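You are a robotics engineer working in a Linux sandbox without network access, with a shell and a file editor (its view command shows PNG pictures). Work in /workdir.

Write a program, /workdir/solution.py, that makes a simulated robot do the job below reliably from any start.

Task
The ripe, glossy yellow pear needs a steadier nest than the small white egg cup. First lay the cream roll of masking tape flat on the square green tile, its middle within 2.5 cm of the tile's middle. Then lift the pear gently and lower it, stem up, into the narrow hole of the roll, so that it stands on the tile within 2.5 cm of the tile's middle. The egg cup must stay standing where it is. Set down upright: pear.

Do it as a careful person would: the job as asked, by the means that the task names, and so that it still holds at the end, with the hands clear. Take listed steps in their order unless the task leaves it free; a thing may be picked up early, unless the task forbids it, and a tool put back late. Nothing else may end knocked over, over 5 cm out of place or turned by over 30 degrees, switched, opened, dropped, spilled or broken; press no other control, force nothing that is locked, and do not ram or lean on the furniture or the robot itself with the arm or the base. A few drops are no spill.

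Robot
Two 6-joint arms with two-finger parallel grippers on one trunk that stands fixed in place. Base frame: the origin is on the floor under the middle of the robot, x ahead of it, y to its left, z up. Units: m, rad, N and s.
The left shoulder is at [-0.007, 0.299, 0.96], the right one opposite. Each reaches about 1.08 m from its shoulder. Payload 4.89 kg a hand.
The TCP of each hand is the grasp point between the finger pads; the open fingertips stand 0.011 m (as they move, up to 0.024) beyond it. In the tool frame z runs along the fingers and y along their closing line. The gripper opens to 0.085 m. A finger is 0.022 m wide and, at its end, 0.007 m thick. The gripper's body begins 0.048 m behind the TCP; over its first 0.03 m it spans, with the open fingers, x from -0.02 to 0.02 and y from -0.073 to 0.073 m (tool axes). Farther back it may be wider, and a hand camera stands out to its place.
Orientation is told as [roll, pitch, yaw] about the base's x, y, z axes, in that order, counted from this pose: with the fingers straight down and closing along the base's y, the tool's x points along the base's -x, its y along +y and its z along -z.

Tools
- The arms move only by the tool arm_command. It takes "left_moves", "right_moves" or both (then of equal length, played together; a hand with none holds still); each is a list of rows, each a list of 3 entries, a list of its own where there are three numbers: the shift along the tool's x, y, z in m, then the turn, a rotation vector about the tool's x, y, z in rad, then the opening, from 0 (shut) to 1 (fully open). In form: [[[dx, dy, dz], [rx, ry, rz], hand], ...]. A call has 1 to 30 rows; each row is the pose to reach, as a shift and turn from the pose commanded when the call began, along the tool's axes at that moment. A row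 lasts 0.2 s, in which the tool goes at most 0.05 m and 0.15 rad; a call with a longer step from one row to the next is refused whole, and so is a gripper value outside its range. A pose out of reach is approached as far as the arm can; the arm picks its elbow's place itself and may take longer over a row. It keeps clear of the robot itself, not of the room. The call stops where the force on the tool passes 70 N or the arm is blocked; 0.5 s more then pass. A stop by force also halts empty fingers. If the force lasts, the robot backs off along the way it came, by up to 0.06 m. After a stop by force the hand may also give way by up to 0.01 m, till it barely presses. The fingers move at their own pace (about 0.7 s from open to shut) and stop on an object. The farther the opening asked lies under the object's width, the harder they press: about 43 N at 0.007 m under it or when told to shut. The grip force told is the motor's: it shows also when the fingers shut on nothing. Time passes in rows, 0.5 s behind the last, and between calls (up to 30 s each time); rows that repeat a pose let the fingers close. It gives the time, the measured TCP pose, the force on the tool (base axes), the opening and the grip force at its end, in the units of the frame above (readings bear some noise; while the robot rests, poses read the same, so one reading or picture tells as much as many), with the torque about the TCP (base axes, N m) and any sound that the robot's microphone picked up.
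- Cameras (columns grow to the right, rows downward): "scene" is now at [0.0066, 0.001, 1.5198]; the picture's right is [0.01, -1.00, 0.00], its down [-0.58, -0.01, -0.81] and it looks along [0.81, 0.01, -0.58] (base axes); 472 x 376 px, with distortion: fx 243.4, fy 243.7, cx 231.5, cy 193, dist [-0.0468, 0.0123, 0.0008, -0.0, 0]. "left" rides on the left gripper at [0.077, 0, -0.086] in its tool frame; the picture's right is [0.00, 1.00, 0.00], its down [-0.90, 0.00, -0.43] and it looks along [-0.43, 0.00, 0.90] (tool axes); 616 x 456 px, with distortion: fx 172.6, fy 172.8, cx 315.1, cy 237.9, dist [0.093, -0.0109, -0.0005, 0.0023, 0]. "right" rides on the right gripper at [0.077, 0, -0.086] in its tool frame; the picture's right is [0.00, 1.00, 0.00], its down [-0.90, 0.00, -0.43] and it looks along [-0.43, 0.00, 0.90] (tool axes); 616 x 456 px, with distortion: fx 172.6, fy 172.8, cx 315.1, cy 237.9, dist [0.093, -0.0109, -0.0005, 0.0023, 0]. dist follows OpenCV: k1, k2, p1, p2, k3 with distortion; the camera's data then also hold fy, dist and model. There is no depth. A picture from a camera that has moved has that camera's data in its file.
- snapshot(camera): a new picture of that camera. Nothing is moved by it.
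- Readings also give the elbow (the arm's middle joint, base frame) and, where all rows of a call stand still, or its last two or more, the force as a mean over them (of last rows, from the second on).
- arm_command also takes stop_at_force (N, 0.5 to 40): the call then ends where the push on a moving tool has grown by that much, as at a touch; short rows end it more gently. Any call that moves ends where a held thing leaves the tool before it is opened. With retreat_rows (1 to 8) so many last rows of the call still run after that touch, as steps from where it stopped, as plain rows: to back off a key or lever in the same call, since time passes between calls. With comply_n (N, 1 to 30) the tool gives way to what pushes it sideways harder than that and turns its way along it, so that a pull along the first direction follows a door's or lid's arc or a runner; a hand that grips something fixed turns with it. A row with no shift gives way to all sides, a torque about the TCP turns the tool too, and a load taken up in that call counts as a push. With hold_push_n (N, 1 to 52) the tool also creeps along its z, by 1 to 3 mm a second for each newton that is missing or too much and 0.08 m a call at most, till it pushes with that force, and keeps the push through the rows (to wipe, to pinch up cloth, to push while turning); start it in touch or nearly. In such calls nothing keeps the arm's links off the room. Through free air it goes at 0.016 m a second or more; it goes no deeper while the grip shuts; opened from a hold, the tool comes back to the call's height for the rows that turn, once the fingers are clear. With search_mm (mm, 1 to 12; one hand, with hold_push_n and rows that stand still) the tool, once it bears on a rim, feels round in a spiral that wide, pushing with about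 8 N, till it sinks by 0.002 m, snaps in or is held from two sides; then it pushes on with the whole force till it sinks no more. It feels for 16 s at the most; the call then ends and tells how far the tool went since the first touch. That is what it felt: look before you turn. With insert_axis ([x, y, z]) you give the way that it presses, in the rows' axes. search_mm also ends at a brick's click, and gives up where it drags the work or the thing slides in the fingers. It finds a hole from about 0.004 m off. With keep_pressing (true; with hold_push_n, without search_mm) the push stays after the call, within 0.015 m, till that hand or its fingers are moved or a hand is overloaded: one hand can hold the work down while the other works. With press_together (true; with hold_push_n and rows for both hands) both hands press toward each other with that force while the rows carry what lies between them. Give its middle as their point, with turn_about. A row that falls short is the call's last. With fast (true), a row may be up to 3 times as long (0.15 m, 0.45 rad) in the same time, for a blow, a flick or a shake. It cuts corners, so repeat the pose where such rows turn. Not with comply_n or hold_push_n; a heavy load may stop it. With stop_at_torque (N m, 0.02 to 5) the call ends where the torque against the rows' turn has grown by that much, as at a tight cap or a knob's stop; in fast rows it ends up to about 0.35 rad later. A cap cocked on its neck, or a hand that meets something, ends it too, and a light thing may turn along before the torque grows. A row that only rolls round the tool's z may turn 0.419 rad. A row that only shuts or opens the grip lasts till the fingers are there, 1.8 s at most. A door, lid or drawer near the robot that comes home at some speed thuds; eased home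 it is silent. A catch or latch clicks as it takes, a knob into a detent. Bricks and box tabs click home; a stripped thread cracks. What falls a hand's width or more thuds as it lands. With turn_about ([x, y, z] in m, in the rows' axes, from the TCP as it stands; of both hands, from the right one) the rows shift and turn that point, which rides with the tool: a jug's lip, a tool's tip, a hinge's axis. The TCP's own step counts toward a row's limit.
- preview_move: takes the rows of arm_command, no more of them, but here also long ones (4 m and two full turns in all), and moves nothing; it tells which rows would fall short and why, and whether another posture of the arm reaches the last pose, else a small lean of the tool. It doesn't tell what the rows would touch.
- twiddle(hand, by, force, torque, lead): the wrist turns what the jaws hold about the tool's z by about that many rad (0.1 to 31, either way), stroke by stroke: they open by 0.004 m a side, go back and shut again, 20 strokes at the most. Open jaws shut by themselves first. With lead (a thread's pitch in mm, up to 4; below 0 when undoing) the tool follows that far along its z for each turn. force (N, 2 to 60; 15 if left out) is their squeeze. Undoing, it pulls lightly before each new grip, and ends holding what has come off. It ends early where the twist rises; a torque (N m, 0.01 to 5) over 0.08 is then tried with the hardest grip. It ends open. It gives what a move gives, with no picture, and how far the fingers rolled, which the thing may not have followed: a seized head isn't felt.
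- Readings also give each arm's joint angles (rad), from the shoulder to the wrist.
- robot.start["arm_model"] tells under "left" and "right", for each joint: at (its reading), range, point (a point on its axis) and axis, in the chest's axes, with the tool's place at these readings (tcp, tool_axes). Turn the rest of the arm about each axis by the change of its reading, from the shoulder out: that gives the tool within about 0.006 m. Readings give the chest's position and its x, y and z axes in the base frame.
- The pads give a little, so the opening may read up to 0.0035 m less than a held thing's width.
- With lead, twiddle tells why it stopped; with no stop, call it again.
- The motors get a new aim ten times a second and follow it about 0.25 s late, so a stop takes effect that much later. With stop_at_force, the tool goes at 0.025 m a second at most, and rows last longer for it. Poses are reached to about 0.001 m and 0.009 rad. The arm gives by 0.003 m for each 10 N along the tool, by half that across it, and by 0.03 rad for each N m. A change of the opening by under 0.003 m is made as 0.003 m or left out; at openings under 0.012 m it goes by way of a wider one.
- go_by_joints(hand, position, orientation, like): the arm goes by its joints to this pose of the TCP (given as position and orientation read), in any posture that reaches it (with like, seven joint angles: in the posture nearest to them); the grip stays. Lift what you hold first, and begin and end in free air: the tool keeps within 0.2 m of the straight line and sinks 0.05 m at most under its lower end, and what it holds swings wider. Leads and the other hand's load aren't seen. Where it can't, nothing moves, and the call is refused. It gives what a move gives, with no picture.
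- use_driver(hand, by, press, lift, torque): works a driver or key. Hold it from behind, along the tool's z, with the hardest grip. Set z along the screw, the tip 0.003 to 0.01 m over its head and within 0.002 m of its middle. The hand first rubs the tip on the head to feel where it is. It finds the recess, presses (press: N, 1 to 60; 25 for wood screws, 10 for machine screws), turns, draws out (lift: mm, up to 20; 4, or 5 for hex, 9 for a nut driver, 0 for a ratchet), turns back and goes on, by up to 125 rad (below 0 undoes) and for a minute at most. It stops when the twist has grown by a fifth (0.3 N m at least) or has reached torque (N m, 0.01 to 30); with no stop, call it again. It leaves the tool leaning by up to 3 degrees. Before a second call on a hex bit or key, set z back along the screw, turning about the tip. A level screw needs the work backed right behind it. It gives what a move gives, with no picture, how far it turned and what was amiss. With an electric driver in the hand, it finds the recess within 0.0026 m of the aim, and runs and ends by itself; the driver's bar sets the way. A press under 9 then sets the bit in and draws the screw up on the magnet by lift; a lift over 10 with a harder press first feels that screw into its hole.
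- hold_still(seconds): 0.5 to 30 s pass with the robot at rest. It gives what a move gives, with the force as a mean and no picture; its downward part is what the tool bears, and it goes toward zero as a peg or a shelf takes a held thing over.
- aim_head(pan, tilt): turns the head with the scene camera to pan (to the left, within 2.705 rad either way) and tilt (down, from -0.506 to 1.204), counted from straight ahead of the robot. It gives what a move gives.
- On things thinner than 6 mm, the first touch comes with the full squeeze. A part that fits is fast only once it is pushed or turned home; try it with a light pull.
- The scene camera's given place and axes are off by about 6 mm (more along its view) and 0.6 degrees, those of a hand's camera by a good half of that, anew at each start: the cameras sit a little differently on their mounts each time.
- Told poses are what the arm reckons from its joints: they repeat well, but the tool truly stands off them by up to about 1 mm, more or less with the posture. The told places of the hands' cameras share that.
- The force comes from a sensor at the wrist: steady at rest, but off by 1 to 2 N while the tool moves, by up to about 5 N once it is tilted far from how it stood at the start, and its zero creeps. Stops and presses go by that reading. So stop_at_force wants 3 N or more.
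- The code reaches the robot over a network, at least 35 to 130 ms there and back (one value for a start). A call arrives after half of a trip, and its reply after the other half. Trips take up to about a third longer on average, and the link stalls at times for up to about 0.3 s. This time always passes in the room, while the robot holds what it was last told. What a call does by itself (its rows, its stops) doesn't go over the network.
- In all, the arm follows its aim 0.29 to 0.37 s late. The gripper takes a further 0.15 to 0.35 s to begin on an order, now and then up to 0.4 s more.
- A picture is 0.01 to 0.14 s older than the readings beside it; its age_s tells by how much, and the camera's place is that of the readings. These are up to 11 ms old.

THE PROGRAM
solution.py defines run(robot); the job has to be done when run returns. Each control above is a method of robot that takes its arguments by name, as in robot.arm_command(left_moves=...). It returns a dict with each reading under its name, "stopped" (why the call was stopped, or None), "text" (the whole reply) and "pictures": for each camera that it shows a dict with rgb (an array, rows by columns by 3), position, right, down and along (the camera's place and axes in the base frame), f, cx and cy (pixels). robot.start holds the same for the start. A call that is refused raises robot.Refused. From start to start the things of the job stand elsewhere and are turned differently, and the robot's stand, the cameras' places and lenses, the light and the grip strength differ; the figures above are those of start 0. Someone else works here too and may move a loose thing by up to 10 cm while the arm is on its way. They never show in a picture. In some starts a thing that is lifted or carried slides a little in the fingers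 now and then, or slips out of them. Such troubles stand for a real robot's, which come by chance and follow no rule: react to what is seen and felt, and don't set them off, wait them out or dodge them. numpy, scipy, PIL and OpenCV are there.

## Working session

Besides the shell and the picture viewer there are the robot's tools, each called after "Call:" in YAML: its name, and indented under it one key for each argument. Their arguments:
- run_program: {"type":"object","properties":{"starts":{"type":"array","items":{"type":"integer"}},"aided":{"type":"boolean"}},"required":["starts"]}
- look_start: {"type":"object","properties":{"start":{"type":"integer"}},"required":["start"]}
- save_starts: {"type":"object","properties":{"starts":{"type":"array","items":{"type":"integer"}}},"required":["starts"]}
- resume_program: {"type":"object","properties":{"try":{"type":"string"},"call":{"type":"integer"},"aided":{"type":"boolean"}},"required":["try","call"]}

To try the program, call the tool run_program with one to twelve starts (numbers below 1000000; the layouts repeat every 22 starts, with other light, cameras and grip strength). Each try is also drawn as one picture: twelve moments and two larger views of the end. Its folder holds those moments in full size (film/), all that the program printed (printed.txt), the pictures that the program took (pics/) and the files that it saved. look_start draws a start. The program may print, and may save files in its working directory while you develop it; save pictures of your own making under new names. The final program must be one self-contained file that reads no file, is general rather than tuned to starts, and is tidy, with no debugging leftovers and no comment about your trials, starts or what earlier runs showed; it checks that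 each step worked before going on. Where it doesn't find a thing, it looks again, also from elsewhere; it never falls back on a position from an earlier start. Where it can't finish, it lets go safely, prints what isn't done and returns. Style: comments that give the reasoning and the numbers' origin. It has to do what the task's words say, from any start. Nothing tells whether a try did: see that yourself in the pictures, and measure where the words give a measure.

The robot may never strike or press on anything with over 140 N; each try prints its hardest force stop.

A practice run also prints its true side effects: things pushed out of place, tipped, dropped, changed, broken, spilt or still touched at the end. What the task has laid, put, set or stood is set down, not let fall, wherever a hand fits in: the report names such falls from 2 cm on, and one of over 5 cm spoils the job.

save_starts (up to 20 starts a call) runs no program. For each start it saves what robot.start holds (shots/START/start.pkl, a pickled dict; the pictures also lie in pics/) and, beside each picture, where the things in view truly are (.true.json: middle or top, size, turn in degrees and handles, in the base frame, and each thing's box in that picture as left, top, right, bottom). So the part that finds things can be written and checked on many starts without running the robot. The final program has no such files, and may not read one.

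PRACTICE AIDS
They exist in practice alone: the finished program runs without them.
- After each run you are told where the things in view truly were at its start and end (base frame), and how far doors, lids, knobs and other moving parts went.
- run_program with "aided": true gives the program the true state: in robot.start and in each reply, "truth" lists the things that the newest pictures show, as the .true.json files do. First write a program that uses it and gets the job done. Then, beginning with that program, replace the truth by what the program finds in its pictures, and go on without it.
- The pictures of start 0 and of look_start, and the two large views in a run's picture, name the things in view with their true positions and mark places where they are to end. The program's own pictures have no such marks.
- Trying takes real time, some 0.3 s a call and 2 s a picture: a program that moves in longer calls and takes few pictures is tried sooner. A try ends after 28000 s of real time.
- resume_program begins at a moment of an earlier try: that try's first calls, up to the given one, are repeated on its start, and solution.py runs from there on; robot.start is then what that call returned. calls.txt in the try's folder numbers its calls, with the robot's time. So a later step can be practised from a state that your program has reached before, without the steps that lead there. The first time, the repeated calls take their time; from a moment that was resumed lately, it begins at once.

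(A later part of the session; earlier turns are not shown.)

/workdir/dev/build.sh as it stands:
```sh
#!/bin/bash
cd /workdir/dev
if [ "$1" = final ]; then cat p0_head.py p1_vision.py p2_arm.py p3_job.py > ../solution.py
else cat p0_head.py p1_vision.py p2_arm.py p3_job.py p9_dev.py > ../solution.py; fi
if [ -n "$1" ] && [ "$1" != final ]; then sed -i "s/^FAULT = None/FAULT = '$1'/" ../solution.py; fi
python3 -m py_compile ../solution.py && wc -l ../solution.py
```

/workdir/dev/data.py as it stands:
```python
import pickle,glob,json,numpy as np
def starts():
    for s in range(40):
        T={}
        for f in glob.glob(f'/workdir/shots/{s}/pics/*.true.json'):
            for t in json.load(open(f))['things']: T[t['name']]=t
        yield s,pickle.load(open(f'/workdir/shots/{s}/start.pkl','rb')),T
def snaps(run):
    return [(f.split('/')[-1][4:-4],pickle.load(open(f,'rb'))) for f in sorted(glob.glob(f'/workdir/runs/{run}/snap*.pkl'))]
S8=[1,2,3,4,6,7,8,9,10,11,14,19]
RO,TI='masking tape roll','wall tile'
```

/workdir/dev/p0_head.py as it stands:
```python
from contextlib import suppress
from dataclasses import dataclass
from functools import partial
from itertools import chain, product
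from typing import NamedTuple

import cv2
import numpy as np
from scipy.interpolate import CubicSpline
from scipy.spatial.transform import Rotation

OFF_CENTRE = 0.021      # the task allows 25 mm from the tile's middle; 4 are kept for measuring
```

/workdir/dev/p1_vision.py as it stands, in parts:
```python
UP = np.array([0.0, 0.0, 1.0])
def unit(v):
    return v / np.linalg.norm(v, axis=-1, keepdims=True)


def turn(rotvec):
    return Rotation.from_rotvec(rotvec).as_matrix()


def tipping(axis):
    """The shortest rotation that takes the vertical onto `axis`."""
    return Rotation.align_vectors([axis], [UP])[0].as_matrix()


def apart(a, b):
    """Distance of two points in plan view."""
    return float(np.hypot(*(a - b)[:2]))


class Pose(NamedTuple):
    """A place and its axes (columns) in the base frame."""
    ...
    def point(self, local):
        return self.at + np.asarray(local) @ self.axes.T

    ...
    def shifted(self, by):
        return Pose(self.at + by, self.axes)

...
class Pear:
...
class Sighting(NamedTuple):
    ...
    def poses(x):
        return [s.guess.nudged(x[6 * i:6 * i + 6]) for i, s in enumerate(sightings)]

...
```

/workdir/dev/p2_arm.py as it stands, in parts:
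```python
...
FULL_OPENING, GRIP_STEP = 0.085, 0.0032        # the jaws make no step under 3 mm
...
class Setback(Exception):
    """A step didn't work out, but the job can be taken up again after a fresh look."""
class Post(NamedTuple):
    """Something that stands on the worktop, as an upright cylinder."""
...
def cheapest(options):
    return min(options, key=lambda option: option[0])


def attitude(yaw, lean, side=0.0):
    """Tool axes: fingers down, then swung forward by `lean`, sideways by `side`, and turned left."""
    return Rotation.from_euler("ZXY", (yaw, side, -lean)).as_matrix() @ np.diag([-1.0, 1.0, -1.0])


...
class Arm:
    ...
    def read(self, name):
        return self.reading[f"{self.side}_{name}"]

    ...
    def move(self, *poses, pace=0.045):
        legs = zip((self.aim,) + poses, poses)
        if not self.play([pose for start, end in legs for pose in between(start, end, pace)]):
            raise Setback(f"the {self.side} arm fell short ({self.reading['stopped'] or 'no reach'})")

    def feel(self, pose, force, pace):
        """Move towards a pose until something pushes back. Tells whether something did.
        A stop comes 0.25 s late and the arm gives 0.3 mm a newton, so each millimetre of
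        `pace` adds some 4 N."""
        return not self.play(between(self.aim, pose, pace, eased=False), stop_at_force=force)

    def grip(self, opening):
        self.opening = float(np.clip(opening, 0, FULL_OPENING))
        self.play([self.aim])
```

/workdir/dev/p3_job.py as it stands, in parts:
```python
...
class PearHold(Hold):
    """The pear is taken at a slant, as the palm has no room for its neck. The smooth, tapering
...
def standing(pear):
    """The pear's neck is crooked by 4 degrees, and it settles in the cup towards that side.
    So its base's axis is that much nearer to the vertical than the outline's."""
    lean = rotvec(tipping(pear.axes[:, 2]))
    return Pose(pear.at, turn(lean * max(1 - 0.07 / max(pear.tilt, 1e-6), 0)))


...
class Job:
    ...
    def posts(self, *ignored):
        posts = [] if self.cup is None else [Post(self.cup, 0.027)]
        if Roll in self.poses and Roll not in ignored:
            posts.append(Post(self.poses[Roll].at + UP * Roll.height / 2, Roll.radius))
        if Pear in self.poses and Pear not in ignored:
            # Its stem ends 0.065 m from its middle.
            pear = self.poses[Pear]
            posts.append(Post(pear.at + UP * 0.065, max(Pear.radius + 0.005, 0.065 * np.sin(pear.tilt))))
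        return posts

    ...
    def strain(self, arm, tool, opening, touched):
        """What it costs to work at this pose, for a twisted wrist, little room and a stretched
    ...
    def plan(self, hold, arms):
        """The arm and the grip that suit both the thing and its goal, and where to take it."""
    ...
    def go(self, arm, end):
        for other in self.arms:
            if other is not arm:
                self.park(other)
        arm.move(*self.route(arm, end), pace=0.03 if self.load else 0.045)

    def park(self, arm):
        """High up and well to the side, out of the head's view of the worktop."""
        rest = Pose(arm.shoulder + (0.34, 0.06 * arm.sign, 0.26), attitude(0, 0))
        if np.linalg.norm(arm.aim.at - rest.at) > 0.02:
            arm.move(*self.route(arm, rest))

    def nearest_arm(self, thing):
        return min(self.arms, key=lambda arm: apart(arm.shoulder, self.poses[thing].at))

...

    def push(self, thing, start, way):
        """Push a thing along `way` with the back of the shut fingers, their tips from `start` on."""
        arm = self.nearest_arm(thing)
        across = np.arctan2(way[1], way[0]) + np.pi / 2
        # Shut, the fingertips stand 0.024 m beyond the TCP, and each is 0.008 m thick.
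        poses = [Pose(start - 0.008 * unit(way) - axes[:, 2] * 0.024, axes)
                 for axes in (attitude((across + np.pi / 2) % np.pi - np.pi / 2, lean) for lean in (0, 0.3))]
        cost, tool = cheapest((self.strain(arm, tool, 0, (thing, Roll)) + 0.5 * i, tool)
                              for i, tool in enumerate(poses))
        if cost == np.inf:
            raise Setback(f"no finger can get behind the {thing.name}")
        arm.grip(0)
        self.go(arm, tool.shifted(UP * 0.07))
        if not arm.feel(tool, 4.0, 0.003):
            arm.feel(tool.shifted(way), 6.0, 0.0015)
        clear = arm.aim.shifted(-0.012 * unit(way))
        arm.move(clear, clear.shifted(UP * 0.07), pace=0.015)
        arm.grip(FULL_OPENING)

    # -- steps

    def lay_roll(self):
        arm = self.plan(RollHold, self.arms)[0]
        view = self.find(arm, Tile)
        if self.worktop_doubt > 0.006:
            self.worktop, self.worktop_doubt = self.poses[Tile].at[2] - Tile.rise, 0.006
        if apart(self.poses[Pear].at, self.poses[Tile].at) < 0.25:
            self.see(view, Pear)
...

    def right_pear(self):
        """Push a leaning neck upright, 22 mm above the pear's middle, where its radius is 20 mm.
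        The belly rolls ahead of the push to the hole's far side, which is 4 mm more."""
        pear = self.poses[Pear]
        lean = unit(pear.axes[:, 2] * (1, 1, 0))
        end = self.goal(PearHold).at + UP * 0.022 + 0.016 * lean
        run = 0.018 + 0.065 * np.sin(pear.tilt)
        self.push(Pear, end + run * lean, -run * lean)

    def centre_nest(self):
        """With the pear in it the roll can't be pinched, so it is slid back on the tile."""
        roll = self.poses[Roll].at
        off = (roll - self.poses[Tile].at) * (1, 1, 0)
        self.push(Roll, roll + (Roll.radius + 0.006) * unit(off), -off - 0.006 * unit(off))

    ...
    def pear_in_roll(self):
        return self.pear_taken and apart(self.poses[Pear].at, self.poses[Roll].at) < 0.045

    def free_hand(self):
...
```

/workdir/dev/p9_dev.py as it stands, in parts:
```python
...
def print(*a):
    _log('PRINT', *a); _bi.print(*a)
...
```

```bash
cd /workdir/dev; cp p3_job.py p3_job_v2.py; python3 - <<'E'
s=open('p3_job.py').read()
a=s.index("    def push(self"); b=s.index("    # -- steps")
s=s[:a]+'''    def push(self, thing, start, way):
        """Push a thing along `way` with a flat side of the shut fingers, their tips from `start` on."""
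        heading, leans, options = np.arctan2(way[1], way[0]), (0, -0.3, 0.3), []
        for arm, quarter, lean, side in product(self.arms, range(4), leans, leans):
            axes = attitude(heading + quarter * np.pi / 2, lean, side)
            # Shut, the fingertips stand 0.024 m beyond the TCP, and are about 0.02 m across.
            tool = Pose(start - 0.01 * unit(way) - 0.024 * axes[:, 2], axes)
            cost = self.strain(arm, tool, 0, (thing, Roll)) + 2 * np.hypot(lean, side)
            options.append((cost, arm, tool))
        cost, arm, tool = cheapest(options)
        if cost == np.inf:
            raise Setback(f"no finger can get behind the {thing.name}")
        back = -0.05 * tool.axes[:, 2]
        arm.grip(0)
        self.go(arm, tool.shifted(back))
        if not arm.feel(tool, 4.0, 0.003):
            arm.feel(tool.shifted(way), 6.0, 0.0015)
        clear = arm.aim.shifted(-0.012 * unit(way))
        arm.move(clear, clear.shifted(back), pace=0.015)
        self.park(arm)
        arm.grip(FULL_OPENING)

'''+s[b:]
a=s.index("    def right_pear(self"); b=s.index("    def centre_nest")
s=s[:a]+'''    def right_pear(self):
        """Push a leaning neck upright, 22 mm above the pear's middle, where its radius is 20 mm.
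        The pear rolls on its belly, which moves ahead by its radius for each radian."""
        pear = self.poses[Pear]
        lean, tilt = unit(pear.axes[:, 2] * (1, 1, 0)), standing(pear).tilt
        end = pear.point(PearHold.widest) + UP * (0.022 - Pear.belly) + (0.02 - Pear.radius * tilt) * lean
        run = 0.012 + 0.09 * tilt
        self.push(Pear, end + run * lean, -run * lean)

'''+s[b:]
s=s.replace('''            # Its stem ends 0.065 m from its middle.
            pear = self.poses[Pear]
            posts.append(Post(pear.at + UP * 0.065, max(Pear.radius + 0.005, 0.065 * np.sin(pear.tilt))))
''','''            # Its stem ends 0.065 m from its middle. Only its neck stands out of the roll.
            pear, radius = self.poses[Pear], 0.02 if self.pear_in_roll else Pear.radius + 0.005
            posts.append(Post(pear.at + UP * 0.065, max(radius, 0.065 * np.sin(pear.tilt))))
''')
s=s.replace('''        return self.pear_taken and apart(self.poses[Pear].at, self.poses[Roll].at) < 0.045
''','''        return (self.pear_taken and Pear in self.poses and Roll in self.poses
                and apart(self.poses[Pear].at, self.poses[Roll].at) < 0.045)
''')
open('p3_job.py','w').write(s)
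E
./build.sh lean
```

```text
1280 ../solution.py
```

Call:
run_program:
  starts: [43,44,46,47]
  aided: true

```text
start 43: the program ran to its end; ended at 195 s after 91 calls; force stops 0; side effects: none; picture: runs/026_start43/film.png
truly, at the start (base frame, m): masking tape roll middle [0.696, 0.275, 0.947], turned 0.0 degrees; wall tile middle [0.742, -0.044, 0.926], turned 104.0 degrees; pear middle [0.878, -0.227, 1.028], turned 136.0 degrees; egg cup middle [0.874, -0.223, 0.951], turned 136.0 degrees
truly, at the end (base frame, m): masking tape roll middle [0.73, -0.049, 0.955], turned -35.0 degrees; wall tile middle [0.742, -0.044, 0.926], turned 104.0 degrees; pear middle [0.727, -0.051, 0.978], turned 137.0 degrees; egg cup middle [0.875, -0.224, 0.951], turned 135.0 degrees
truly, parts that move: tap spout turns from -45 (shut) to 50 (open) degrees: 0 at the start, 0 to 0 on the way, 0 at the end; tap lever turns from 0 (shut) to 28 (open) degrees: -0 at the start, -0 to -0 on the way, -0 at the end; upper sink drawer slides from 0 (shut) to 380 (open) mm: 0 at the start, 0 to 0 on the way, 0 at the end
Done: the pear stands in the roll on the tile.

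start 44: the program ran to its end; ended at 228 s after 106 calls; force stops 0; side effects: none; picture: runs/026_start44/film.png
truly, at the start (base frame, m): masking tape roll middle [0.696, 0.225, 0.947], turned 0.0 degrees; wall tile middle [0.698, -0.194, 0.924], turned 167.0 degrees; pear middle [0.816, -0.199, 1.028], turned -46.0 degrees; egg cup middle [0.82, -0.203, 0.951], turned -47.0 degrees; steel scourer middle [0.784, 0.12, 0.942]
truly, at the end (base frame, m): masking tape roll middle [0.696, -0.191, 0.953], turned 27.0 degrees; wall tile middle [0.698, -0.194, 0.924], turned 167.0 degrees; pear middle [0.695, -0.192, 0.978], turned -38.0 degrees; egg cup middle [0.82, -0.202, 0.951], turned -46.0 degrees
truly, parts that move: tap spout turns from -45 (shut) to 50 (open) degrees: 0 at the start, 0 to 0 on the way, 0 at the end; tap lever turns from 0 (shut) to 28 (open) degrees: -0 at the start, -0 to -0 on the way, -0 at the end; upper sink drawer slides from 0 (shut) to 380 (open) mm: 0 at the start, 0 to 0 on the way, 0 at the end
Done: the pear stands in the roll on the tile.

start 46: the program ran to its end; ended at 188 s after 92 calls; force stops 0; side effects: none; picture: runs/026_start46/film.png
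truly, at the start (base frame, m): masking tape roll middle [0.596, 0.275, 0.947], turned 0.0 degrees; wall tile middle [0.808, -0.102, 0.924], turned 22.0 degrees; pear middle [0.699, -0.354, 1.028], turned 54.0 degrees; egg cup middle [0.702, -0.35, 0.951], turned 53.0 degrees; steel scourer middle [0.684, 0.17, 0.942]
truly, at the end (base frame, m): masking tape roll middle [0.8, -0.104, 0.953], turned 10.0 degrees; wall tile middle [0.808, -0.102, 0.924], turned 22.0 degrees; pear middle [0.798, -0.102, 0.977], turned 79.0 degrees; egg cup middle [0.702, -0.351, 0.951], turned 53.0 degrees
truly, parts that move: tap spout turns from -45 (shut) to 50 (open) degrees: 0 at the start, 0 to 0 on the way, 0 at the end; tap lever turns from 0 (shut) to 28 (open) degrees: -0 at the start, -0 to -0 on the way, -0 at the end; upper sink drawer slides from 0 (shut) to 380 (open) mm: 0 at the start, 0 to 0 on the way, 0 at the end
Done: the pear stands in the roll on the tile.

start 47: the program ran to its end; ended at 239 s after 107 calls; force stops 0; side effects: none; picture: runs/026_start47/film.png
truly, at the start (base frame, m): masking tape roll middle [0.646, 0.325, 0.947], turned 0.0 degrees; wall tile middle [0.673, -0.03, 0.924], turned 54.0 degrees; pear middle [0.945, -0.27, 1.028], turned 58.0 degrees; egg cup middle [0.948, -0.266, 0.951], turned 57.0 degrees; steel scourer middle [0.734, 0.22, 0.942]
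truly, at the end (base frame, m): masking tape roll middle [0.673, -0.032, 0.953], turned -32.0 degrees; wall tile middle [0.673, -0.03, 0.924], turned 54.0 degrees; pear middle [0.67, -0.034, 0.977], turned 78.0 degrees; egg cup middle [0.948, -0.267, 0.951], turned 57.0 degrees
truly, parts that move: tap spout turns from -45 (shut) to 50 (open) degrees: 0 at the start, 0 to 0 on the way, 0 at the end; tap lever turns from 0 (shut) to 28 (open) degrees: -0 at the start, -0 to -0 on the way, -0 at the end; upper sink drawer slides from 0 (shut) to 380 (open) mm: 0 at the start, 0 to 0 on the way, 0 at the end
Done: the pear stands in the roll on the tile.
```

```bash
cd /workdir/runs; for s in 43 44 46 47; do echo == $s; grep -n "FAULT" -A200 026_start$s/log.txt | grep "truth\|feel<push\|Neck\|PRINT" | cut -c1-170 ; done; cd ../dev; ./build.sh drop
```

```text
== 43
104-      truth masking tape roll [0.739, -0.044, 0.955] 2
105-      truth pear [0.745, -0.046, 0.98] 21
116-      fit Neck [0.747, -0.046, 0.98] [1.0, 1.0, 0.96] err [1.9, 0.4, -0.2] tilt 24:21
119-78 t157 R feel<push<right_pear n17 [0.801, -0.033, 1.027] [0.0, 0.0, 0.24] F [-0.7, 0.4, -0.2] w 0.0 29.0 
120-79 t164 R feel<push<right_pear n30 [0.758, -0.043, 1.027] [0.0, 0.0, 0.24] F [1.6, 0.5, -0.4] w 0.0 28.4 
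126-      truth masking tape roll [0.73, -0.049, 0.955] 2
127-      truth pear [0.727, -0.051, 0.978] 2
138-      fit Neck [0.73, -0.051, 0.979] [0.98, 0.95, 0.98] err [2.6, 0.2, 0.6] tilt 3:2
140-PRINT Done: the pear stands in the roll on the tile.
== 44
103-      truth pear [0.707, -0.195, 0.979] 40
114-      fit Neck [0.704, -0.194, 0.981] [1.0, 1.0, 0.97] err [-2.7, 0.8, 2.0] tilt 37:40
117-77 t152 R feel<push<right_pear n17 [0.768, -0.187, 1.031] [0.0, 0.0, 0.1] F [-0.3, 0.2, 0.0] w 0.0 28.1 
118-78 t158 R feel<push<right_pear n30 [0.724, -0.192, 1.03] [0.0, 0.0, 0.1] F [0.4, 0.2, -0.2] w 0.0 28.8 
119-79 t162 R feel<push<right_pear n13 [0.704, -0.194, 1.03] [0.0, 0.0, 0.1] F [0.5, 0.7, -0.2] w 0.0 28.4 
125-      truth masking tape roll [0.677, -0.199, 0.953] 0
126-      truth pear [0.677, -0.197, 0.978] 7
140-      fit Neck [0.673, -0.197, 0.978] [0.81, 1.0, 0.8] err [-3.5, 0.4, 0.5] tilt 4:7
143-93 t196 R feel<push<centre_nest n17 [0.611, -0.214, 0.977] [0.0, 0.0, 0.23] F [-0.5, 0.8, 0.1] w 0.0 26.3 
144-94 t200 R feel<push<centre_nest n19 [0.637, -0.208, 0.976] [0.0, 0.0, 0.23] F [-1.6, -0.5, -0.9] w 0.0 26.8 
150-      truth masking tape roll [0.696, -0.191, 0.953] 0
151-      truth pear [0.695, -0.192, 0.978] 4
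162-      fit Neck [0.692, -0.192, 0.978] [0.92, 1.0, 0.92] err [-2.8, 0.5, -0.1] tilt 2:4
164-PRINT Done: the pear stands in the roll on the tile.
== 46
103-      truth masking tape roll [0.804, -0.105, 0.953] 0
104-      truth pear [0.804, -0.106, 0.978] 9
115-      fit Neck [0.805, -0.108, 0.978] [0.87, 0.88, 0.61] err [1.0, -1.9, -0.1] tilt 12:9
116-      fit Neck [0.805, -0.108, 0.978] [0.84, 0.9, 0.6] err [1.0, -1.9, -0.2] tilt 12:9
117-      fit Neck [0.805, -0.108, 0.978] [0.86, 0.89, 0.65] err [0.8, -1.8, -0.0] tilt 12:9
118-      fit Neck [0.805, -0.108, 0.978] [0.84, 0.9, 0.65] err [0.7, -1.8, 0.0] tilt 12:9
119-      fit Neck [0.805, -0.108, 0.978] [0.86, 0.88, 0.62] err [0.8, -1.8, -0.0] tilt 12:9
120-      fit Neck [0.808, -0.107, 0.974] [0.44, 0.52, 0.88] err [3.9, -1.1, -4.3] tilt 11:9
121-      fit Neck [0.806, -0.101, 0.968] [0.81, 0.43, 0.01] err [2.3, 5.0, -9.8] tilt 8:9
122-      fit Neck [0.803, -0.108, 0.975] [0.37, 0.5, 0.14] err [-0.7, -2.0, -2.6] tilt 27:9
123-      fit Neck [0.806, -0.109, 0.976] [0.64, 0.72, 0.7] err [2.0, -2.5, -2.3] tilt 11:9
126-79 t154 R feel<push<right_pear n17 [0.845, -0.133, 1.024] [0.0, -0.0, -0.54] F [-1.4, -0.2, 1.3] w 0.0 17.2 
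127-80 t158 R feel<push<right_pear n17 [0.824, -0.12, 1.024] [0.0, -0.0, -0.54] F [0.9, -0.2, 1.2] w 0.0 17.5 
133-      truth masking tape roll [0.8, -0.104, 0.953] 0
134-      truth pear [0.798, -0.102, 0.977] 0
145-      fit Neck [0.798, -0.103, 0.977] [0.84, 0.67, 0.81] err [0.4, -1.4, -0.0] tilt 4:0
146-      fit Neck [0.799, -0.104, 0.974] [0.47, 0.48, 0.91] err [1.5, -2.4, -3.0] tilt 3:0
147-      fit Neck [0.798, -0.103, 0.977] [0.85, 0.69, 0.78] err [0.4, -1.4, 0.0] tilt 4:0
148-      fit Neck [0.798, -0.103, 0.977] [0.84, 0.7, 0.8] err [0.4, -1.4, -0.0] tilt 4:0
149-      fit Neck [0.798, -0.103, 0.977] [0.83, 0.73, 0.78] err [0.5, -1.5, -0.2] tilt 4:0
150-      fit Neck [0.801, -0.102, 0.976] [0.1, 0.3, 0.8] err [3.0, 0.1, -1.4] tilt 26:0
151-      fit Neck [0.8, -0.104, 0.977] [0.89, 0.73, 0.65] err [2.0, -2.3, -0.1] tilt 1:0
152-      fit Neck [0.799, -0.105, 0.973] [0.43, 0.48, 0.92] err [1.4, -2.8, -3.7] tilt 3:0
153-      fit Neck [0.799, -0.104, 0.976] [0.76, 0.56, 0.79] err [1.1, -1.7, -1.3] tilt 4:0
155-PRINT Done: the pear stands in the roll on the tile.
== 47
105-      truth masking tape roll [0.669, -0.028, 0.953] 0
106-      truth pear [0.677, -0.027, 0.98] 34
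117-      fit Neck [0.68, -0.029, 0.98] [0.95, 0.97, 0.65] err [2.5, -2.1, -0.4] tilt 36:34
118-      fit Neck [0.678, -0.031, 0.978] [0.2, 0.5, 0.58] err [1.4, -3.9, -2.4] tilt 27:34
119-      fit Neck [0.678, -0.029, 0.98] [0.95, 0.98, 0.79] err [1.4, -1.9, 0.3] tilt 38:34
120-      fit Neck [0.68, -0.029, 0.98] [0.95, 0.98, 0.69] err [2.5, -2.3, -0.5] tilt 36:34
121-      fit Neck [0.678, -0.029, 0.98] [0.94, 0.98, 0.81] err [1.3, -1.9, 0.3] tilt 38:34
124-78 t157 R feel<push<right_pear n17 [0.741, -0.01, 1.03] [-0.01, 0.0, 0.29] F [-0.3, 0.3, -0.1] w 0.0 18.1 
125-79 t164 R feel<push<right_pear n30 [0.698, -0.023, 1.03] [-0.01, 0.0, 0.29] F [-0.1, -0.3, -0.4] w 0.0 17.3 
126-80 t167 R feel<push<right_pear n14 [0.678, -0.029, 1.03] [-0.01, 0.0, 0.29] F [0.1, -0.2, -0.4] w 0.0 17.7 
132-      truth masking tape roll [0.652, -0.037, 0.953] 0
133-      truth pear [0.65, -0.038, 0.977] 1
147-      fit Neck [0.65, -0.04, 0.978] [0.99, 0.91, 0.93] err [0.3, -2.2, 0.9] tilt 4:1
150-94 t204 R feel<push<centre_nest n17 [0.588, -0.059, 0.977] [0.0, 0.01, 0.32] F [-0.2, -0.3, -0.4] w 0.0 20.6 
151-95 t209 R feel<push<centre_nest n20 [0.615, -0.05, 0.976] [0.0, 0.01, 0.32] F [-2.1, 0.0, 0.0] w 0.0 21.6 
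157-      truth masking tape roll [0.673, -0.032, 0.953] 0
158-      truth pear [0.67, -0.034, 0.977] 0
169-      fit Neck [0.671, -0.036, 0.978] [0.99, 0.91, 0.89] err [0.8, -1.7, 0.8] tilt 4:0
171-PRINT Done: the pear stands in the roll on the tile.
1280 ../solution.py
```

Call:
run_program:
  starts: [48,49,50,51,52,53]
  aided: true

```text
start 48: the program ran to its end; ended at 228 s after 114 calls; force stops 0; side effects: pear was let fall 2 cm into its place; picture: runs/027_start48/film.png
truly, at the start (base frame, m): masking tape roll middle [0.646, 0.225, 0.947], turned 0.0 degrees; wall tile middle [0.724, -0.168, 0.924], turned 162.0 degrees; pear middle [0.78, -0.481, 1.028], turned 110.0 degrees; egg cup middle [0.778, -0.476, 0.951], turned 110.0 degrees; steel scourer middle [0.734, 0.12, 0.942]
truly, at the end (base frame, m): masking tape roll middle [0.721, -0.167, 0.953], turned -4.0 degrees; wall tile middle [0.724, -0.168, 0.924], turned 162.0 degrees; pear middle [0.719, -0.165, 0.977], turned -125.0 degrees; egg cup middle [0.778, -0.476, 0.951], turned 110.0 degrees
truly, parts that move: tap spout turns from -45 (shut) to 50 (open) degrees: 0 at the start, 0 to 0 on the way, 0 at the end; upper sink drawer slides from 0 (shut) to 380 (open) mm: 0 at the start, 0 to 0 on the way, 0 at the end
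Setback: fault.
Done: the pear stands in the roll on the tile.

start 49: the program ran to its end; ended at 432 s after 228 calls; force stops 0; side effects: pear was dropped, not set down; pear was let fall 10 cm into its place; picture: runs/027_start49/film.png
truly, at the start (base frame, m): masking tape roll middle [0.646, 0.225, 0.947], turned 0.0 degrees; wall tile middle [0.68, -0.139, 0.924], turned 124.0 degrees; pear middle [0.829, -0.318, 1.028], turned 77.0 degrees; egg cup middle [0.83, -0.313, 0.951], turned 76.0 degrees; steel scourer middle [0.734, 0.12, 0.942]
truly, at the end (base frame, m): masking tape roll middle [0.68, -0.138, 0.953], turned -42.0 degrees; wall tile middle [0.68, -0.139, 0.924], turned 124.0 degrees; pear middle [0.777, -0.329, 0.948], turned -40.0 degrees; egg cup middle [0.831, -0.313, 0.951], turned 76.0 degrees
truly, parts that move: tap spout turns from -45 (shut) to 50 (open) degrees: 0 at the start, 0 to 0 on the way, 0 at the end; tap lever turns from 0 (shut) to 28 (open) degrees: -0 at the start, -0 to -0 on the way, -0 at the end; upper sink drawer slides from 0 (shut) to 380 (open) mm: 0 at the start, 0 to 0 on the way, 0 at the end
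Setback: fault.
Setback: no hand can bring the pear to the roll.
Setback: no hand can bring the pear to the roll.
Setback: no hand can bring the pear to the roll.
Setback: no hand can bring the pear to the roll.
Setback: no hand can bring the pear to the roll.
Setback: no hand can bring the pear to the roll.
Setback: no hand can bring the pear to the roll.
Setback: no hand can bring the pear to the roll.
Setback: no hand can bring the pear to the roll.
Setback: no hand can bring the pear to the roll.
Not done: the pear isn't in the roll.

start 50: the program ran to its end; ended at 275 s after 136 calls; force stops 0; side effects: none; picture: runs/027_start50/film.png
truly, at the start (base frame, m): masking tape roll middle [0.646, 0.325, 0.947], turned 0.0 degrees; wall tile middle [0.722, -0.092, 0.924], turned -130.0 degrees; pear middle [0.924, -0.357, 1.028], turned 52.0 degrees; egg cup middle [0.927, -0.353, 0.951], turned 51.0 degrees
truly, at the end (base frame, m): masking tape roll middle [0.72, -0.089, 0.953], turned -29.0 degrees; wall tile middle [0.722, -0.092, 0.924], turned -130.0 degrees; pear middle [0.72, -0.09, 0.977], turned -180.0 degrees; egg cup middle [0.927, -0.354, 0.951], turned 51.0 degrees
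truly, parts that move: tap spout turns from -45 (shut) to 50 (open) degrees: 0 at the start, 0 to 0 on the way, 0 at the end; tap lever turns from 0 (shut) to 28 (open) degrees: -0 at the start, -0 to -0 on the way, -0 at the end; upper sink drawer slides from 0 (shut) to 380 (open) mm: 0 at the start, 0 to 0 on the way, 0 at the end; kettle lid turns from 0 (shut) to 82 (open) degrees: -0 at the start, -0 to -0 on the way, -0 at the end
Setback: fault.
Setback: the views of the pear don't agree.
Done: the pear stands in the roll on the tile.

start 51: the program ran to its end; ended at 472 s after 236 calls; force stops 0; side effects: pear was dropped, not set down; picture: runs/027_start51/film.png
truly, at the start (base frame, m): masking tape roll middle [0.646, 0.325, 0.947], turned 0.0 degrees; wall tile middle [0.694, -0.019, 0.924], turned 169.0 degrees; pear middle [0.95, -0.299, 1.028], turned 129.0 degrees; egg cup middle [0.946, -0.295, 0.951], turned 129.0 degrees; steel scourer middle [0.734, 0.22, 0.942]
truly, at the end (base frame, m): masking tape roll middle [0.693, -0.018, 0.953], turned -28.0 degrees; wall tile middle [0.694, -0.019, 0.924], turned 169.0 degrees; pear middle [0.93, -0.233, 0.948], turned 29.0 degrees; egg cup middle [0.947, -0.296, 0.951], turned 128.0 degrees
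truly, parts that move: tap spout turns from -45 (shut) to 50 (open) degrees: 0 at the start, 0 to 0 on the way, 0 at the end; tap lever turns from 0 (shut) to 28 (open) degrees: -0 at the start, -0 to -0 on the way, -0 at the end; upper sink drawer slides from 0 (shut) to 380 (open) mm: 0 at the start, 0 to 0 on the way, 0 at the end
Setback: fault.
Setback: the pear isn't clear between the fingers.
Setback: the right arm has no clear way.
Setback: no hand can bring the pear to the roll.
Setback: no hand can bring the pear to the roll.
Setback: no hand can bring the pear to the roll.
Setback: no hand can bring the pear to the roll.
Setback: no hand can bring the pear to the roll.
Setback: no hand can bring the pear to the roll.
Setback: no hand can bring the pear to the roll.
Setback: no hand can bring the pear to the roll.
Not done: the pear isn't in the roll.

start 52: the program ran to its end; ended at 293 s after 136 calls; force stops 0; side effects: none; picture: runs/027_start52/film.png
truly, at the start (base frame, m): masking tape roll middle [0.646, 0.325, 0.947], turned 0.0 degrees; wall tile middle [0.782, -0.008, 0.926], turned -32.0 degrees; pear middle [0.766, -0.225, 1.028], turned -178.0 degrees; egg cup middle [0.761, -0.225, 0.951], turned -178.0 degrees
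truly, at the end (base frame, m): masking tape roll middle [0.772, -0.005, 0.955], turned -29.0 degrees; wall tile middle [0.782, -0.007, 0.926], turned -32.0 degrees; pear middle [0.772, -0.005, 0.98], turned 13.0 degrees; egg cup middle [0.768, -0.225, 0.951], turned 169.0 degrees
truly, parts that move: tap spout turns from -45 (shut) to 50 (open) degrees: 0 at the start, 0 to 0 on the way, 0 at the end; tap lever turns from 0 (shut) to 28 (open) degrees: -0 at the start, -0 to -0 on the way, -0 at the end; upper sink drawer slides from 0 (shut) to 380 (open) mm: 0 at the start, 0 to 0 on the way, 0 at the end
Setback: fault.
Done: the pear stands in the roll on the tile.

start 53: the program ran to its end; ended at 211 s after 114 calls; force stops 0; side effects: pear was let fall 2 cm into its place; picture: runs/027_start53/film.png
truly, at the start (base frame, m): masking tape roll middle [0.646, 0.275, 0.947], turned 0.0 degrees; wall tile middle [0.721, -0.146, 0.924], turned -117.0 degrees; pear middle [0.673, -0.577, 1.028], turned 136.0 degrees; egg cup middle [0.669, -0.573, 0.951], turned 135.0 degrees
truly, at the end (base frame, m): masking tape roll middle [0.719, -0.149, 0.953], turned 28.0 degrees; wall tile middle [0.721, -0.146, 0.924], turned -117.0 degrees; pear middle [0.72, -0.149, 0.977], turned 155.0 degrees; egg cup middle [0.67, -0.573, 0.951], turned 135.0 degrees
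truly, parts that move: tap spout turns from -45 (shut) to 50 (open) degrees: 0 at the start, 0 to 0 on the way, 0 at the end; tap lever turns from 0 (shut) to 28 (open) degrees: -0 at the start, -0 to -0 on the way, -0 at the end; upper sink drawer slides from 0 (shut) to 380 (open) mm: 0 at the start, 0 to 0 on the way, 0 at the end; kettle lid turns from 0 (shut) to 82 (open) degrees: -0 at the start, -0 to -0 on the way, -0 at the end; kettle switch turns from 0 (shut) to 14 (open) degrees: 0 at the start, 0 to 0 on the way, 0 at the end
Setback: fault.
Done: the pear stands in the roll on the tile.
```

```bash
cd /workdir/runs; for s in 49 51 50; do echo == $s; grep -n "FAULT" -A200 027_start$s/log.txt | grep "truth\|fit Pear\|PRINT\|<take" | cut -c1-190 | head -22; done
```

```text
== 49
91-PRINT Setback: fault.
100-      truth pear [0.777, -0.329, 0.948] 107
127-      fit Pear [0.771, -0.305, 0.964] [0.72, 0.56, 0.51] err [-6.2, 24.1, 16.2] tilt 41:107
128-      fit Pear [0.772, -0.302, 0.963] [0.6, 0.78, 0.41] err [-4.8, 27.0, 15.2] tilt 49:107
129-      fit Pear [0.777, -0.329, 0.948] [1.0, 0.83, 0.81] err [-0.1, -0.3, -0.2] tilt 111:107
130-83 t157 R grip<take<nest_pear n1 [0.713, -0.337, 1.076] [-0.0, -0.9, 0.58] F [0.4, -0.5, -1.5] w 0.0853 0.0 
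131-PRINT Setback: no hand can bring the pear to the roll.
157-      fit Pear [0.778, -0.329, 0.948] [0.86, 0.89, 0.81] err [0.6, 0.3, -0.4] tilt 111:107
158-99 t187 R grip<take<nest_pear n1 [0.722, -0.365, 1.056] [-0.0, -0.9, 0.53] F [0.1, -0.6, -1.3] w 0.0853 0.1 
159-PRINT Setback: no hand can bring the pear to the roll.
185-      fit Pear [0.778, -0.329, 0.947] [0.88, 0.89, 0.8] err [0.9, 0.0, -0.7] tilt 111:107
186-115 t217 R grip<take<nest_pear n1 [0.722, -0.364, 1.056] [0.0, -0.9, 0.54] F [0.1, -0.1, -1.3] w 0.0853 0.0 
187-PRINT Setback: no hand can bring the pear to the roll.
213-      fit Pear [0.778, -0.329, 0.947] [0.87, 0.89, 0.84] err [0.9, 0.0, -0.6] tilt 111:107
214-131 t247 R grip<take<nest_pear n1 [0.722, -0.365, 1.055] [0.0, -0.9, 0.53] F [-0.5, -0.4, -1.2] w 0.0853 0.0 
215-PRINT Setback: no hand can bring the pear to the roll.
241-      fit Pear [0.778, -0.329, 0.948] [0.88, 0.93, 0.85] err [0.7, 0.2, -0.4] tilt 111:107
242-147 t277 R grip<take<nest_pear n1 [0.722, -0.364, 1.056] [-0.0, -0.9, 0.54] F [0.2, -0.3, -1.1] w 0.0853 0.1 
243-PRINT Setback: no hand can bring the pear to the roll.
269-      fit Pear [0.778, -0.329, 0.948] [0.89, 0.87, 0.78] err [0.7, 0.2, -0.5] tilt 111:107
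270-      fit Pear [0.778, -0.329, 0.948] [0.88, 0.9, 0.78] err [0.7, 0.2, -0.4] tilt 111:107
271-      fit Pear [0.778, -0.329, 0.948] [0.89, 0.89, 0.78] err [0.7, 0.1, -0.5] tilt 111:107
== 51
91-PRINT Setback: fault.
101-      truth pear [0.93, -0.233, 0.948] 107
128-      fit Pear [0.901, -0.232, 0.959] [0.96, 0.75, 0.55] err [-29.3, 1.2, 10.5] tilt 68:107
129-      fit Pear [0.902, -0.23, 0.96] [1.0, 0.82, 0.77] err [-28.3, 2.5, 11.6] tilt 62:107
130-      fit Pear [0.901, -0.232, 0.959] [0.96, 0.74, 0.59] err [-29.3, 1.2, 10.5] tilt 68:107
131-83 t163 R grip<take<nest_pear n1 [0.85, -0.271, 1.07] [-0.01, -0.9, 0.67] F [1.6, 0.8, 1.9] w 0.0853 0.1 
132-84 t170 R move<go<line_up<take n30 [0.879, -0.23, 1.042] [0.0, 0.03, 2.41] F [-0.2, -0.1, -0.7] w 0.0853 0.1 
133-85 t173 R move<go<line_up<take n12 [0.885, -0.22, 1.035] [-0.0, 0.26, 2.85] F [0.3, 0.3, 0.6] w 0.0853 0.1 
134-86 snap27 right look<line_up<take<nest_pear
135-      fit Pear [0.9, -0.227, 0.963] [0.47] err [-30.1, 6.5, 14.7] tilt 59:107
136-      fit Pear [0.902, -0.23, 0.96] [1.0, 0.83, 0.75, 0.28] err [-28.5, 2.7, 11.7] tilt 62:107
137-87 t174 R move<take<nest_pear n1 [0.885, -0.219, 1.035] [0.01, 0.27, 2.84] F [0.1, 0.8, 0.3] w 0.0853 0.0 
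138-88 t179 R feel<take<nest_pear n19 [0.904, -0.226, 0.962] [0.01, 0.27, 2.84] F [0.4, 0.2, 0.7] w 0.0853 0.1 
139-89 snap28 right look<take<nest_pear
140-      fit Pear [0.898, -0.229, 0.962] [0.32] err [-31.9, 4.1, 14.3] tilt 58:107
141-90 t181 R move<take<nest_pear n8 [0.886, -0.219, 1.035] [0.01, 0.27, 2.84] F [-0.3, 0.4, 0.9] w 0.0853 0.1 
142-PRINT Setback: the pear isn't clear between the fingers.
169-      fit Pear [0.899, -0.233, 0.968] [0.92, 0.48, 0.77] err [-31.1, -0.4, 19.9] tilt 47:107
170-      fit Pear [0.901, -0.227, 0.963] [1.0, 0.88, 0.75] err [-28.8, 5.6, 15.4] tilt 52:107
171-      fit Pear [0.918, -0.211, 0.948] [0.56, 0.44, 0.88] err [-11.5, 22.5, -0.4] tilt 106:107
172-107 t218 R grip<take<nest_pear n1 [0.851, -0.271, 1.072] [0.0, -0.9, 0.66] F [2.1, 0.3, 2.3] w 0.0853 0.1 
173-PRINT Setback: the right arm has no clear way.
== 50
90-PRINT Setback: fault.
99-      truth pear [0.785, -0.271, 0.948] 107
125-      fit Pear [0.727, -0.25, 1.017] [0.29, 0.07, 0.03] err [-58.4, 21.4, 69.1] tilt 39:107
126-      fit Pear [0.775, -0.246, 1.02] [0.12, 0.13, 0.01] err [-9.8, 25.1, 72.3] tilt 29:107
127-      fit Pear [0.767, -0.271, 1.025] [0.17, 0.12, 0.0] err [-17.8, 0.4, 76.6] tilt 68:107
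132-      fit Pear [0.719, -0.258, 1.02] [0.17, 0.05, 0.03, 0.12] err [-66.1, 13.3, 72.3] tilt 28:107
133-      fit Pear [0.776, -0.245, 1.018] [0.09, 0.15, 0.03, 0.04] err [-9.4, 25.6, 70.0] tilt 33:107
134-      fit Pear [0.765, -0.271, 1.022] [0.04, 0.21, 0.0, 0.03] err [-19.8, -0.4, 73.8] tilt 69:107
135-      fit Pear [0.764, -0.238, 1.022] [0.02, 0.12, 0.02, 0.0] err [-21.0, 33.3, 74.4] tilt 97:107
140-      fit Pear [0.715, -0.256, 1.019] [0.42, 0.03, 0.03, 0.02, 0.02] err [-70.2, 15.0, 71.5] tilt 50:107
141-      fit Pear [0.774, -0.233, 1.027] [0.03, 0.03, 0.02, 0.01, 0.11] err [-10.7, 37.6, 79.3] tilt 34:107
142-      fit Pear [0.763, -0.258, 1.027] [0.06, 0.0, 0.0, 0.0, 0.26] err [-21.6, 12.8, 79.4] tilt 83:107
143-      fit Pear [0.761, -0.246, 1.028] [0.03, 0.0, 0.0, 0.0, 0.17] err [-23.9, 25.5, 79.6] tilt 89:107
144-      fit Pear [0.763, -0.259, 1.03] [0.04, 0.0, 0.0, 0.0, 0.14] err [-21.8, 12.4, 82.2] tilt 80:107
150-      fit Pear [0.713, -0.255, 1.021] [0.48, 0.02, 0.03, 0.04, 0.04, 0.0] err [-72.3, 16.4, 73.5] tilt 53:107
151-      fit Pear [0.787, -0.237, 1.022] [0.02, 0.03, 0.02, 0.02, 0.1, 0.01] err [1.6, 33.5, 74.4] tilt 31:107
152-      fit Pear [0.779, -0.289, 1.027] [0.09, 0.0, 0.0, 0.0, 0.05, 0.02] err [-6.0, -17.6, 79.4] tilt 97:107
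153-      fit Pear [0.785, -0.289, 1.027] [0.06, 0.02, 0.0, 0.0, 0.02, 0.06] err [0.2, -18.2, 78.9] tilt 100:107
154-      fit Pear [0.772, -0.288, 1.032] [0.06, 0.01, 0.0, 0.0, 0.06, 0.07] err [-13.4, -16.7, 83.8] tilt 82:107
155-      fit Pear [0.776, -0.287, 1.033] [0.13, 0.0, 0.0, 0.0, 0.12, 0.02] err [-8.9, -16.2, 85.3] tilt 110:107
156-PRINT Setback: the views of the pear don't agree.
182-      fit Pear [0.786, -0.271, 0.948] [0.89, 0.83, 0.96] err [0.9, -0.3, -0.1] tilt 112:107
```

View /workdir/runs/027_start49/film.png

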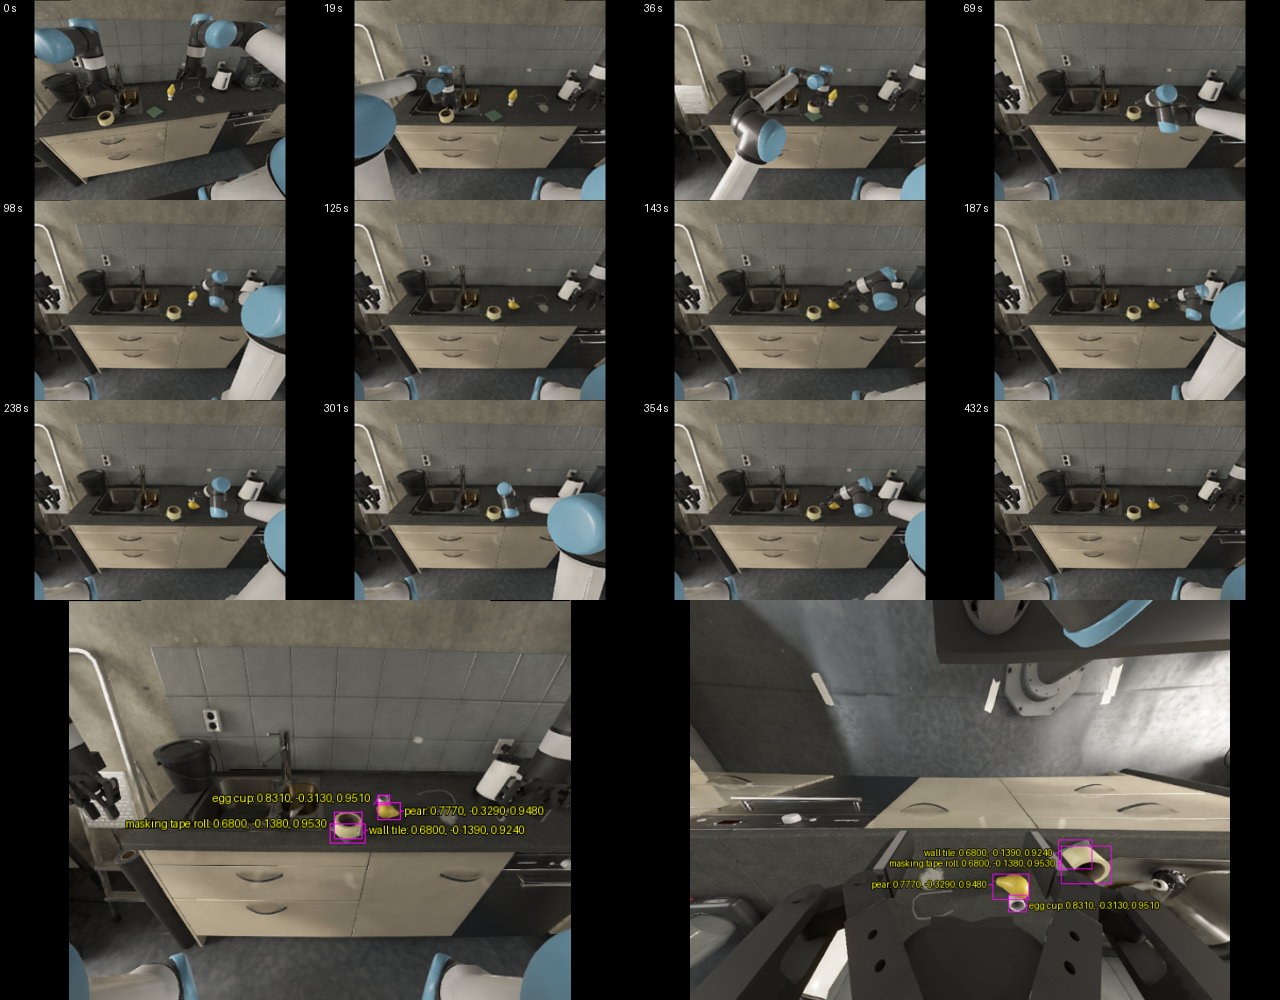

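```bash
cd /workdir/dev; cat V.py | head -30; cat t22.py | head -50; ls ../shots | head -50 | tr '\n' ' '; ls ../runs/027_start51/*.pkl | tr '\n' ' ' | sed 's#../runs/027_start51/##g'
```

```text
for _f in ('p0_head.py','p1_vision.py','p2_arm.py'): exec(compile(open('/workdir/dev/'+_f).read(),_f,'exec'))
from data import *
np.set_printoptions(precision=1,suppress=True,linewidth=200)
NAMES={Roll:RO,Tile:TI,Pear:'pear'}
def truth(T,th):
    t=T[NAMES[th]]; y=np.radians(t['yaw']); R=turn(UP*y)
    if th is Pear or (th is Roll and t['tilt']<=2): R=R@turn([0,-np.radians(t['tilt']),0])
    p=Pose(np.array(t['centre']),R)
    return p@Pose(np.array([-.0003,-.0011,0]),tipping(unit(np.array([-.072,-.054,1])))) if th is Pear else p
def draw(view,items,scale=1):
    im=np.clip(view.rgb[...,::-1],0,255).astype(np.uint8).copy(); im=cv2.resize(im,None,fx=scale,fy=scale,interpolation=cv2.INTER_CUBIC)
    for th,pose in items:
        if pose is None: continue
        loc=th.outline(pose.inverse().point(view.camera().at))[0]
        for p in view.pixels(pose.point(loc)):
            if np.isfinite(p).all(): cv2.circle(im,tuple(np.round((p+.5)*scale-.5).astype(int).tolist()),0 if scale<2 else 1,(0,0,255),-1)
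        for p in find_edges(view,th,pose,3).found: cv2.circle(im,tuple(np.round((p+.5)*scale-.5).astype(int).tolist()),0 if scale<2 else 1,(255,0,0),-1)
    return im
def snap(run,n):
    d=pickle.load(open(glob.glob(f'/workdir/runs/{run}/snap{n:02d}*.pkl')[0],'rb'))
    return View(d['pic'],np.zeros(6) if d.get('mount') is None else d['mount']),d['T']
from t21 import *
D={r:(v,t) for r,v,t in pearviews(['012','016','017'])}
ims=[]
for run,k in [('012_start12',1),('012_start12',2),('016_start13',2),('017_start105',0),('017_start106',1),('017_start111',0),('017_start111',1),('017_start111',2)]:
    v,tp=D[run][0][k],D[run][1]
    c=v.pixels(tp.at[None])[0].astype(int); sl=(slice(max(c[1]-110,0)*2,(max(c[1]-110,0)+200)*2),slice((c[0]-55)*2,(c[0]+55)*2))
    im=draw(v,[(Pear,tp)],2)[sl]; m=cv2.resize((Pear.coloured(v.rgb,v.level)*155+100*(v.rgb[...,1]>225)).astype(np.uint8),None,fx=2,fy=2)[sl]
    ims.append(np.vstack([im,cv2.cvtColor(m,cv2.COLOR_GRAY2BGR)]))
cv2.imwrite('/tmp/a.png',np.hstack(ims))
v,tp=D['017_start111'][0][0],D['017_start111'][1]; c=v.pixels(tp.at[None])[0].astype(int)
print(v.rgb[c[1]-10,c[0]-36:c[0]+40:4].T.round(0)); print(v.rgb[c[1]-70:c[1]-20:4,c[0]+10].T.round(0))
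0 1 10 11 12 13 14 15 16 17 18 19 2 20 21 22 23 24 25 26 27 28 29 3 30 31 32 33 34 35 36 37 38 39 4 5 6 7 8 9 snap01_scene_wide_views.pkl snap02_left_find.pkl snap03_left_find.pkl snap04_left_line_up.pkl snap05_left_take.pkl snap06_left_deliver.pkl snap07_left_deliver.pkl snap08_right_find.pkl snap09_right_measure_nest.pkl snap10_right_measure_nest.pkl snap11_right_measure_nest.pkl snap12_right_measure_nest.pkl snap13_right_measure_nest.pkl snap14_right_find.pkl snap15_right_nest_pear.pkl snap16_right_nest_pear.pkl snap17_right_line_up.pkl snap18_right_take.pkl snap19_scene_wide_views.pkl snap20_right_find.pkl snap21_right_measure_nest.pkl snap22_right_measure_nest.pkl snap23_right_measure_nest.pkl snap24_right_find.pkl snap25_right_nest_pear.pkl snap26_right_nest_pear.pkl snap27_right_line_up.pkl snap28_right_take.pkl snap29_right_find.pkl snap30_right_measure_nest.pkl snap31_right_measure_nest.pkl snap32_right_measure_nest.pkl snap33_right_find.pkl snap34_right_nest_pear.pkl snap35_right_nest_pear.pkl snap36_right_find.pkl snap37_right_measure_nest.pkl snap38_right_measure_nest.pkl snap39_right_measure_nest.pkl snap40_right_find.pkl snap41_right_nest_pear.pkl snap42_right_nest_pear.pkl snap43_right_find.pkl snap44_right_measure_nest.pkl snap45_right_measure_nest.pkl snap46_right_measure_nest.pkl snap47_right_find.pkl snap48_right_nest_pear.pkl snap49_right_nest_pear.pkl snap50_right_find.pkl snap51_right_measure_nest.pkl snap52_right_measure_nest.pkl snap53_right_measure_nest.pkl snap54_right_find.pkl snap55_right_nest_pear.pkl snap56_right_nest_pear.pkl snap57_right_find.pkl snap58_right_measure_nest.pkl snap59_right_measure_nest.pkl snap60_right_measure_nest.pkl snap61_right_find.pkl snap62_right_nest_pear.pkl snap63_right_nest_pear.pkl snap64_right_find.pkl snap65_right_measure_nest.pkl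 snap66_right_measure_nest.pkl snap67_right_measure_nest.pkl snap68_right_find.pkl snap69_right_nest_pear.pkl snap70_right_nest_pear.pkl snap71_right_find.pkl snap72_right_measure_nest.pkl snap73_right_measure_nest.pkl snap74_right_measure_nest.pkl snap75_right_find.pkl snap76_right_nest_pear.pkl snap77_right_nest_pear.pkl snap78_right_find.pkl snap79_right_measure_nest.pkl snap80_right_measure_nest.pkl snap81_right_measure_nest.pkl snap82_right_find.pkl snap83_right_nest_pear.pkl snap84_right_nest_pear.pkl snap85_right_find.pkl snap86_right_measure_nest.pkl snap87_right_measure_nest.pkl snap88_right_measure_nest.pkl snap89_right_find.pkl snap90_right_nest_pear.pkl snap91_right_nest_pear.pkl 
```

```bash
cd /workdir/dev; cat > t30.py <<'E'
from V import *
exec(compile(open('p3_job.py').read(),'p3','exec'))
import json
class R: pass
rng=np.random.default_rng(0); res=[]
for s in range(22):
    r=R(); r.start=pickle.load(open(f'/workdir/shots/{s}/start.pkl','rb'))
    T={}
    for f in glob.glob(f'/workdir/shots/{s}/**/*.true.json',recursive=True):
        d=json.load(open(f))
        for x in (d.get('things',[]) if isinstance(d,dict) else d): T[x['name']]=x
    if not all(k in T for k in (TI,'egg cup')): continue
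    j=Job(r); j.worktop=0.92; j.pear_taken=True
    tile=np.array(T[TI]['centre']); cup=np.array(T['egg cup']['centre']); j.cup=cup+UP*0.031
    for k in range(6):
        while True:
            at=cup+(tile-cup)*rng.uniform(0,1)+rng.normal(0,0.04,3); at[2]=0.948
            if apart(at,cup)>0.06 and apart(at,tile)>0.09: break
        h=rng.uniform(-np.pi,np.pi); ax=turn(UP*h)@turn([0,1.93,0])
        j.poses={Tile:Pose(tile,np.eye(3)),Roll:Pose(tile+UP*0.029,np.eye(3)),Pear:Pose(at,tipping(ax[:,2]))}
        ok=[]
        for arms in ([j.nearest_arm(Pear)],j.arms):
            try: j.plan(FallenPearHold,arms); ok.append(1); ok.append(1); break
            except Setback: ok.append(0)
        res.append((ok[0],ok[1],at[0],abs(h),apart(at,cup),apart(at,tile)))
res=np.array(res); print(len(res),res[:,:2].mean(0).round(2).tolist())
for name,col,edges in (('x',2,(0,.7,.8,.9,2)),('h',3,(0,.8,1.6,2.4,4)),('cup',4,(0,.08,.11,.15,1)),('tile',5,(0,.11,.15,1))):
    print(name,[(b,int(m.sum()),round(float(res[m,0].mean()),2)) for a,b in zip(edges,edges[1:]) if (m:=(res[:,col]>=a)&(res[:,col]<b)).any()])
E
time python3 t30.py
```

```text
132 [0.86, 0.87]
x [(0.7, 16, 1.0), (0.8, 53, 0.94), (0.9, 49, 0.86), (2, 14, 0.43)]
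h [(0.8, 35, 0.71), (1.6, 31, 0.84), (2.4, 38, 0.92), (4, 28, 1.0)]
cup [(0.08, 27, 0.67), (0.11, 34, 0.88), (0.15, 23, 1.0), (1, 48, 0.9)]
tile [(0.11, 27, 0.85), (0.15, 41, 0.85), (1, 64, 0.88)]
real	0m22.954s
user	0m22.781s
sys	0m0.136s
```

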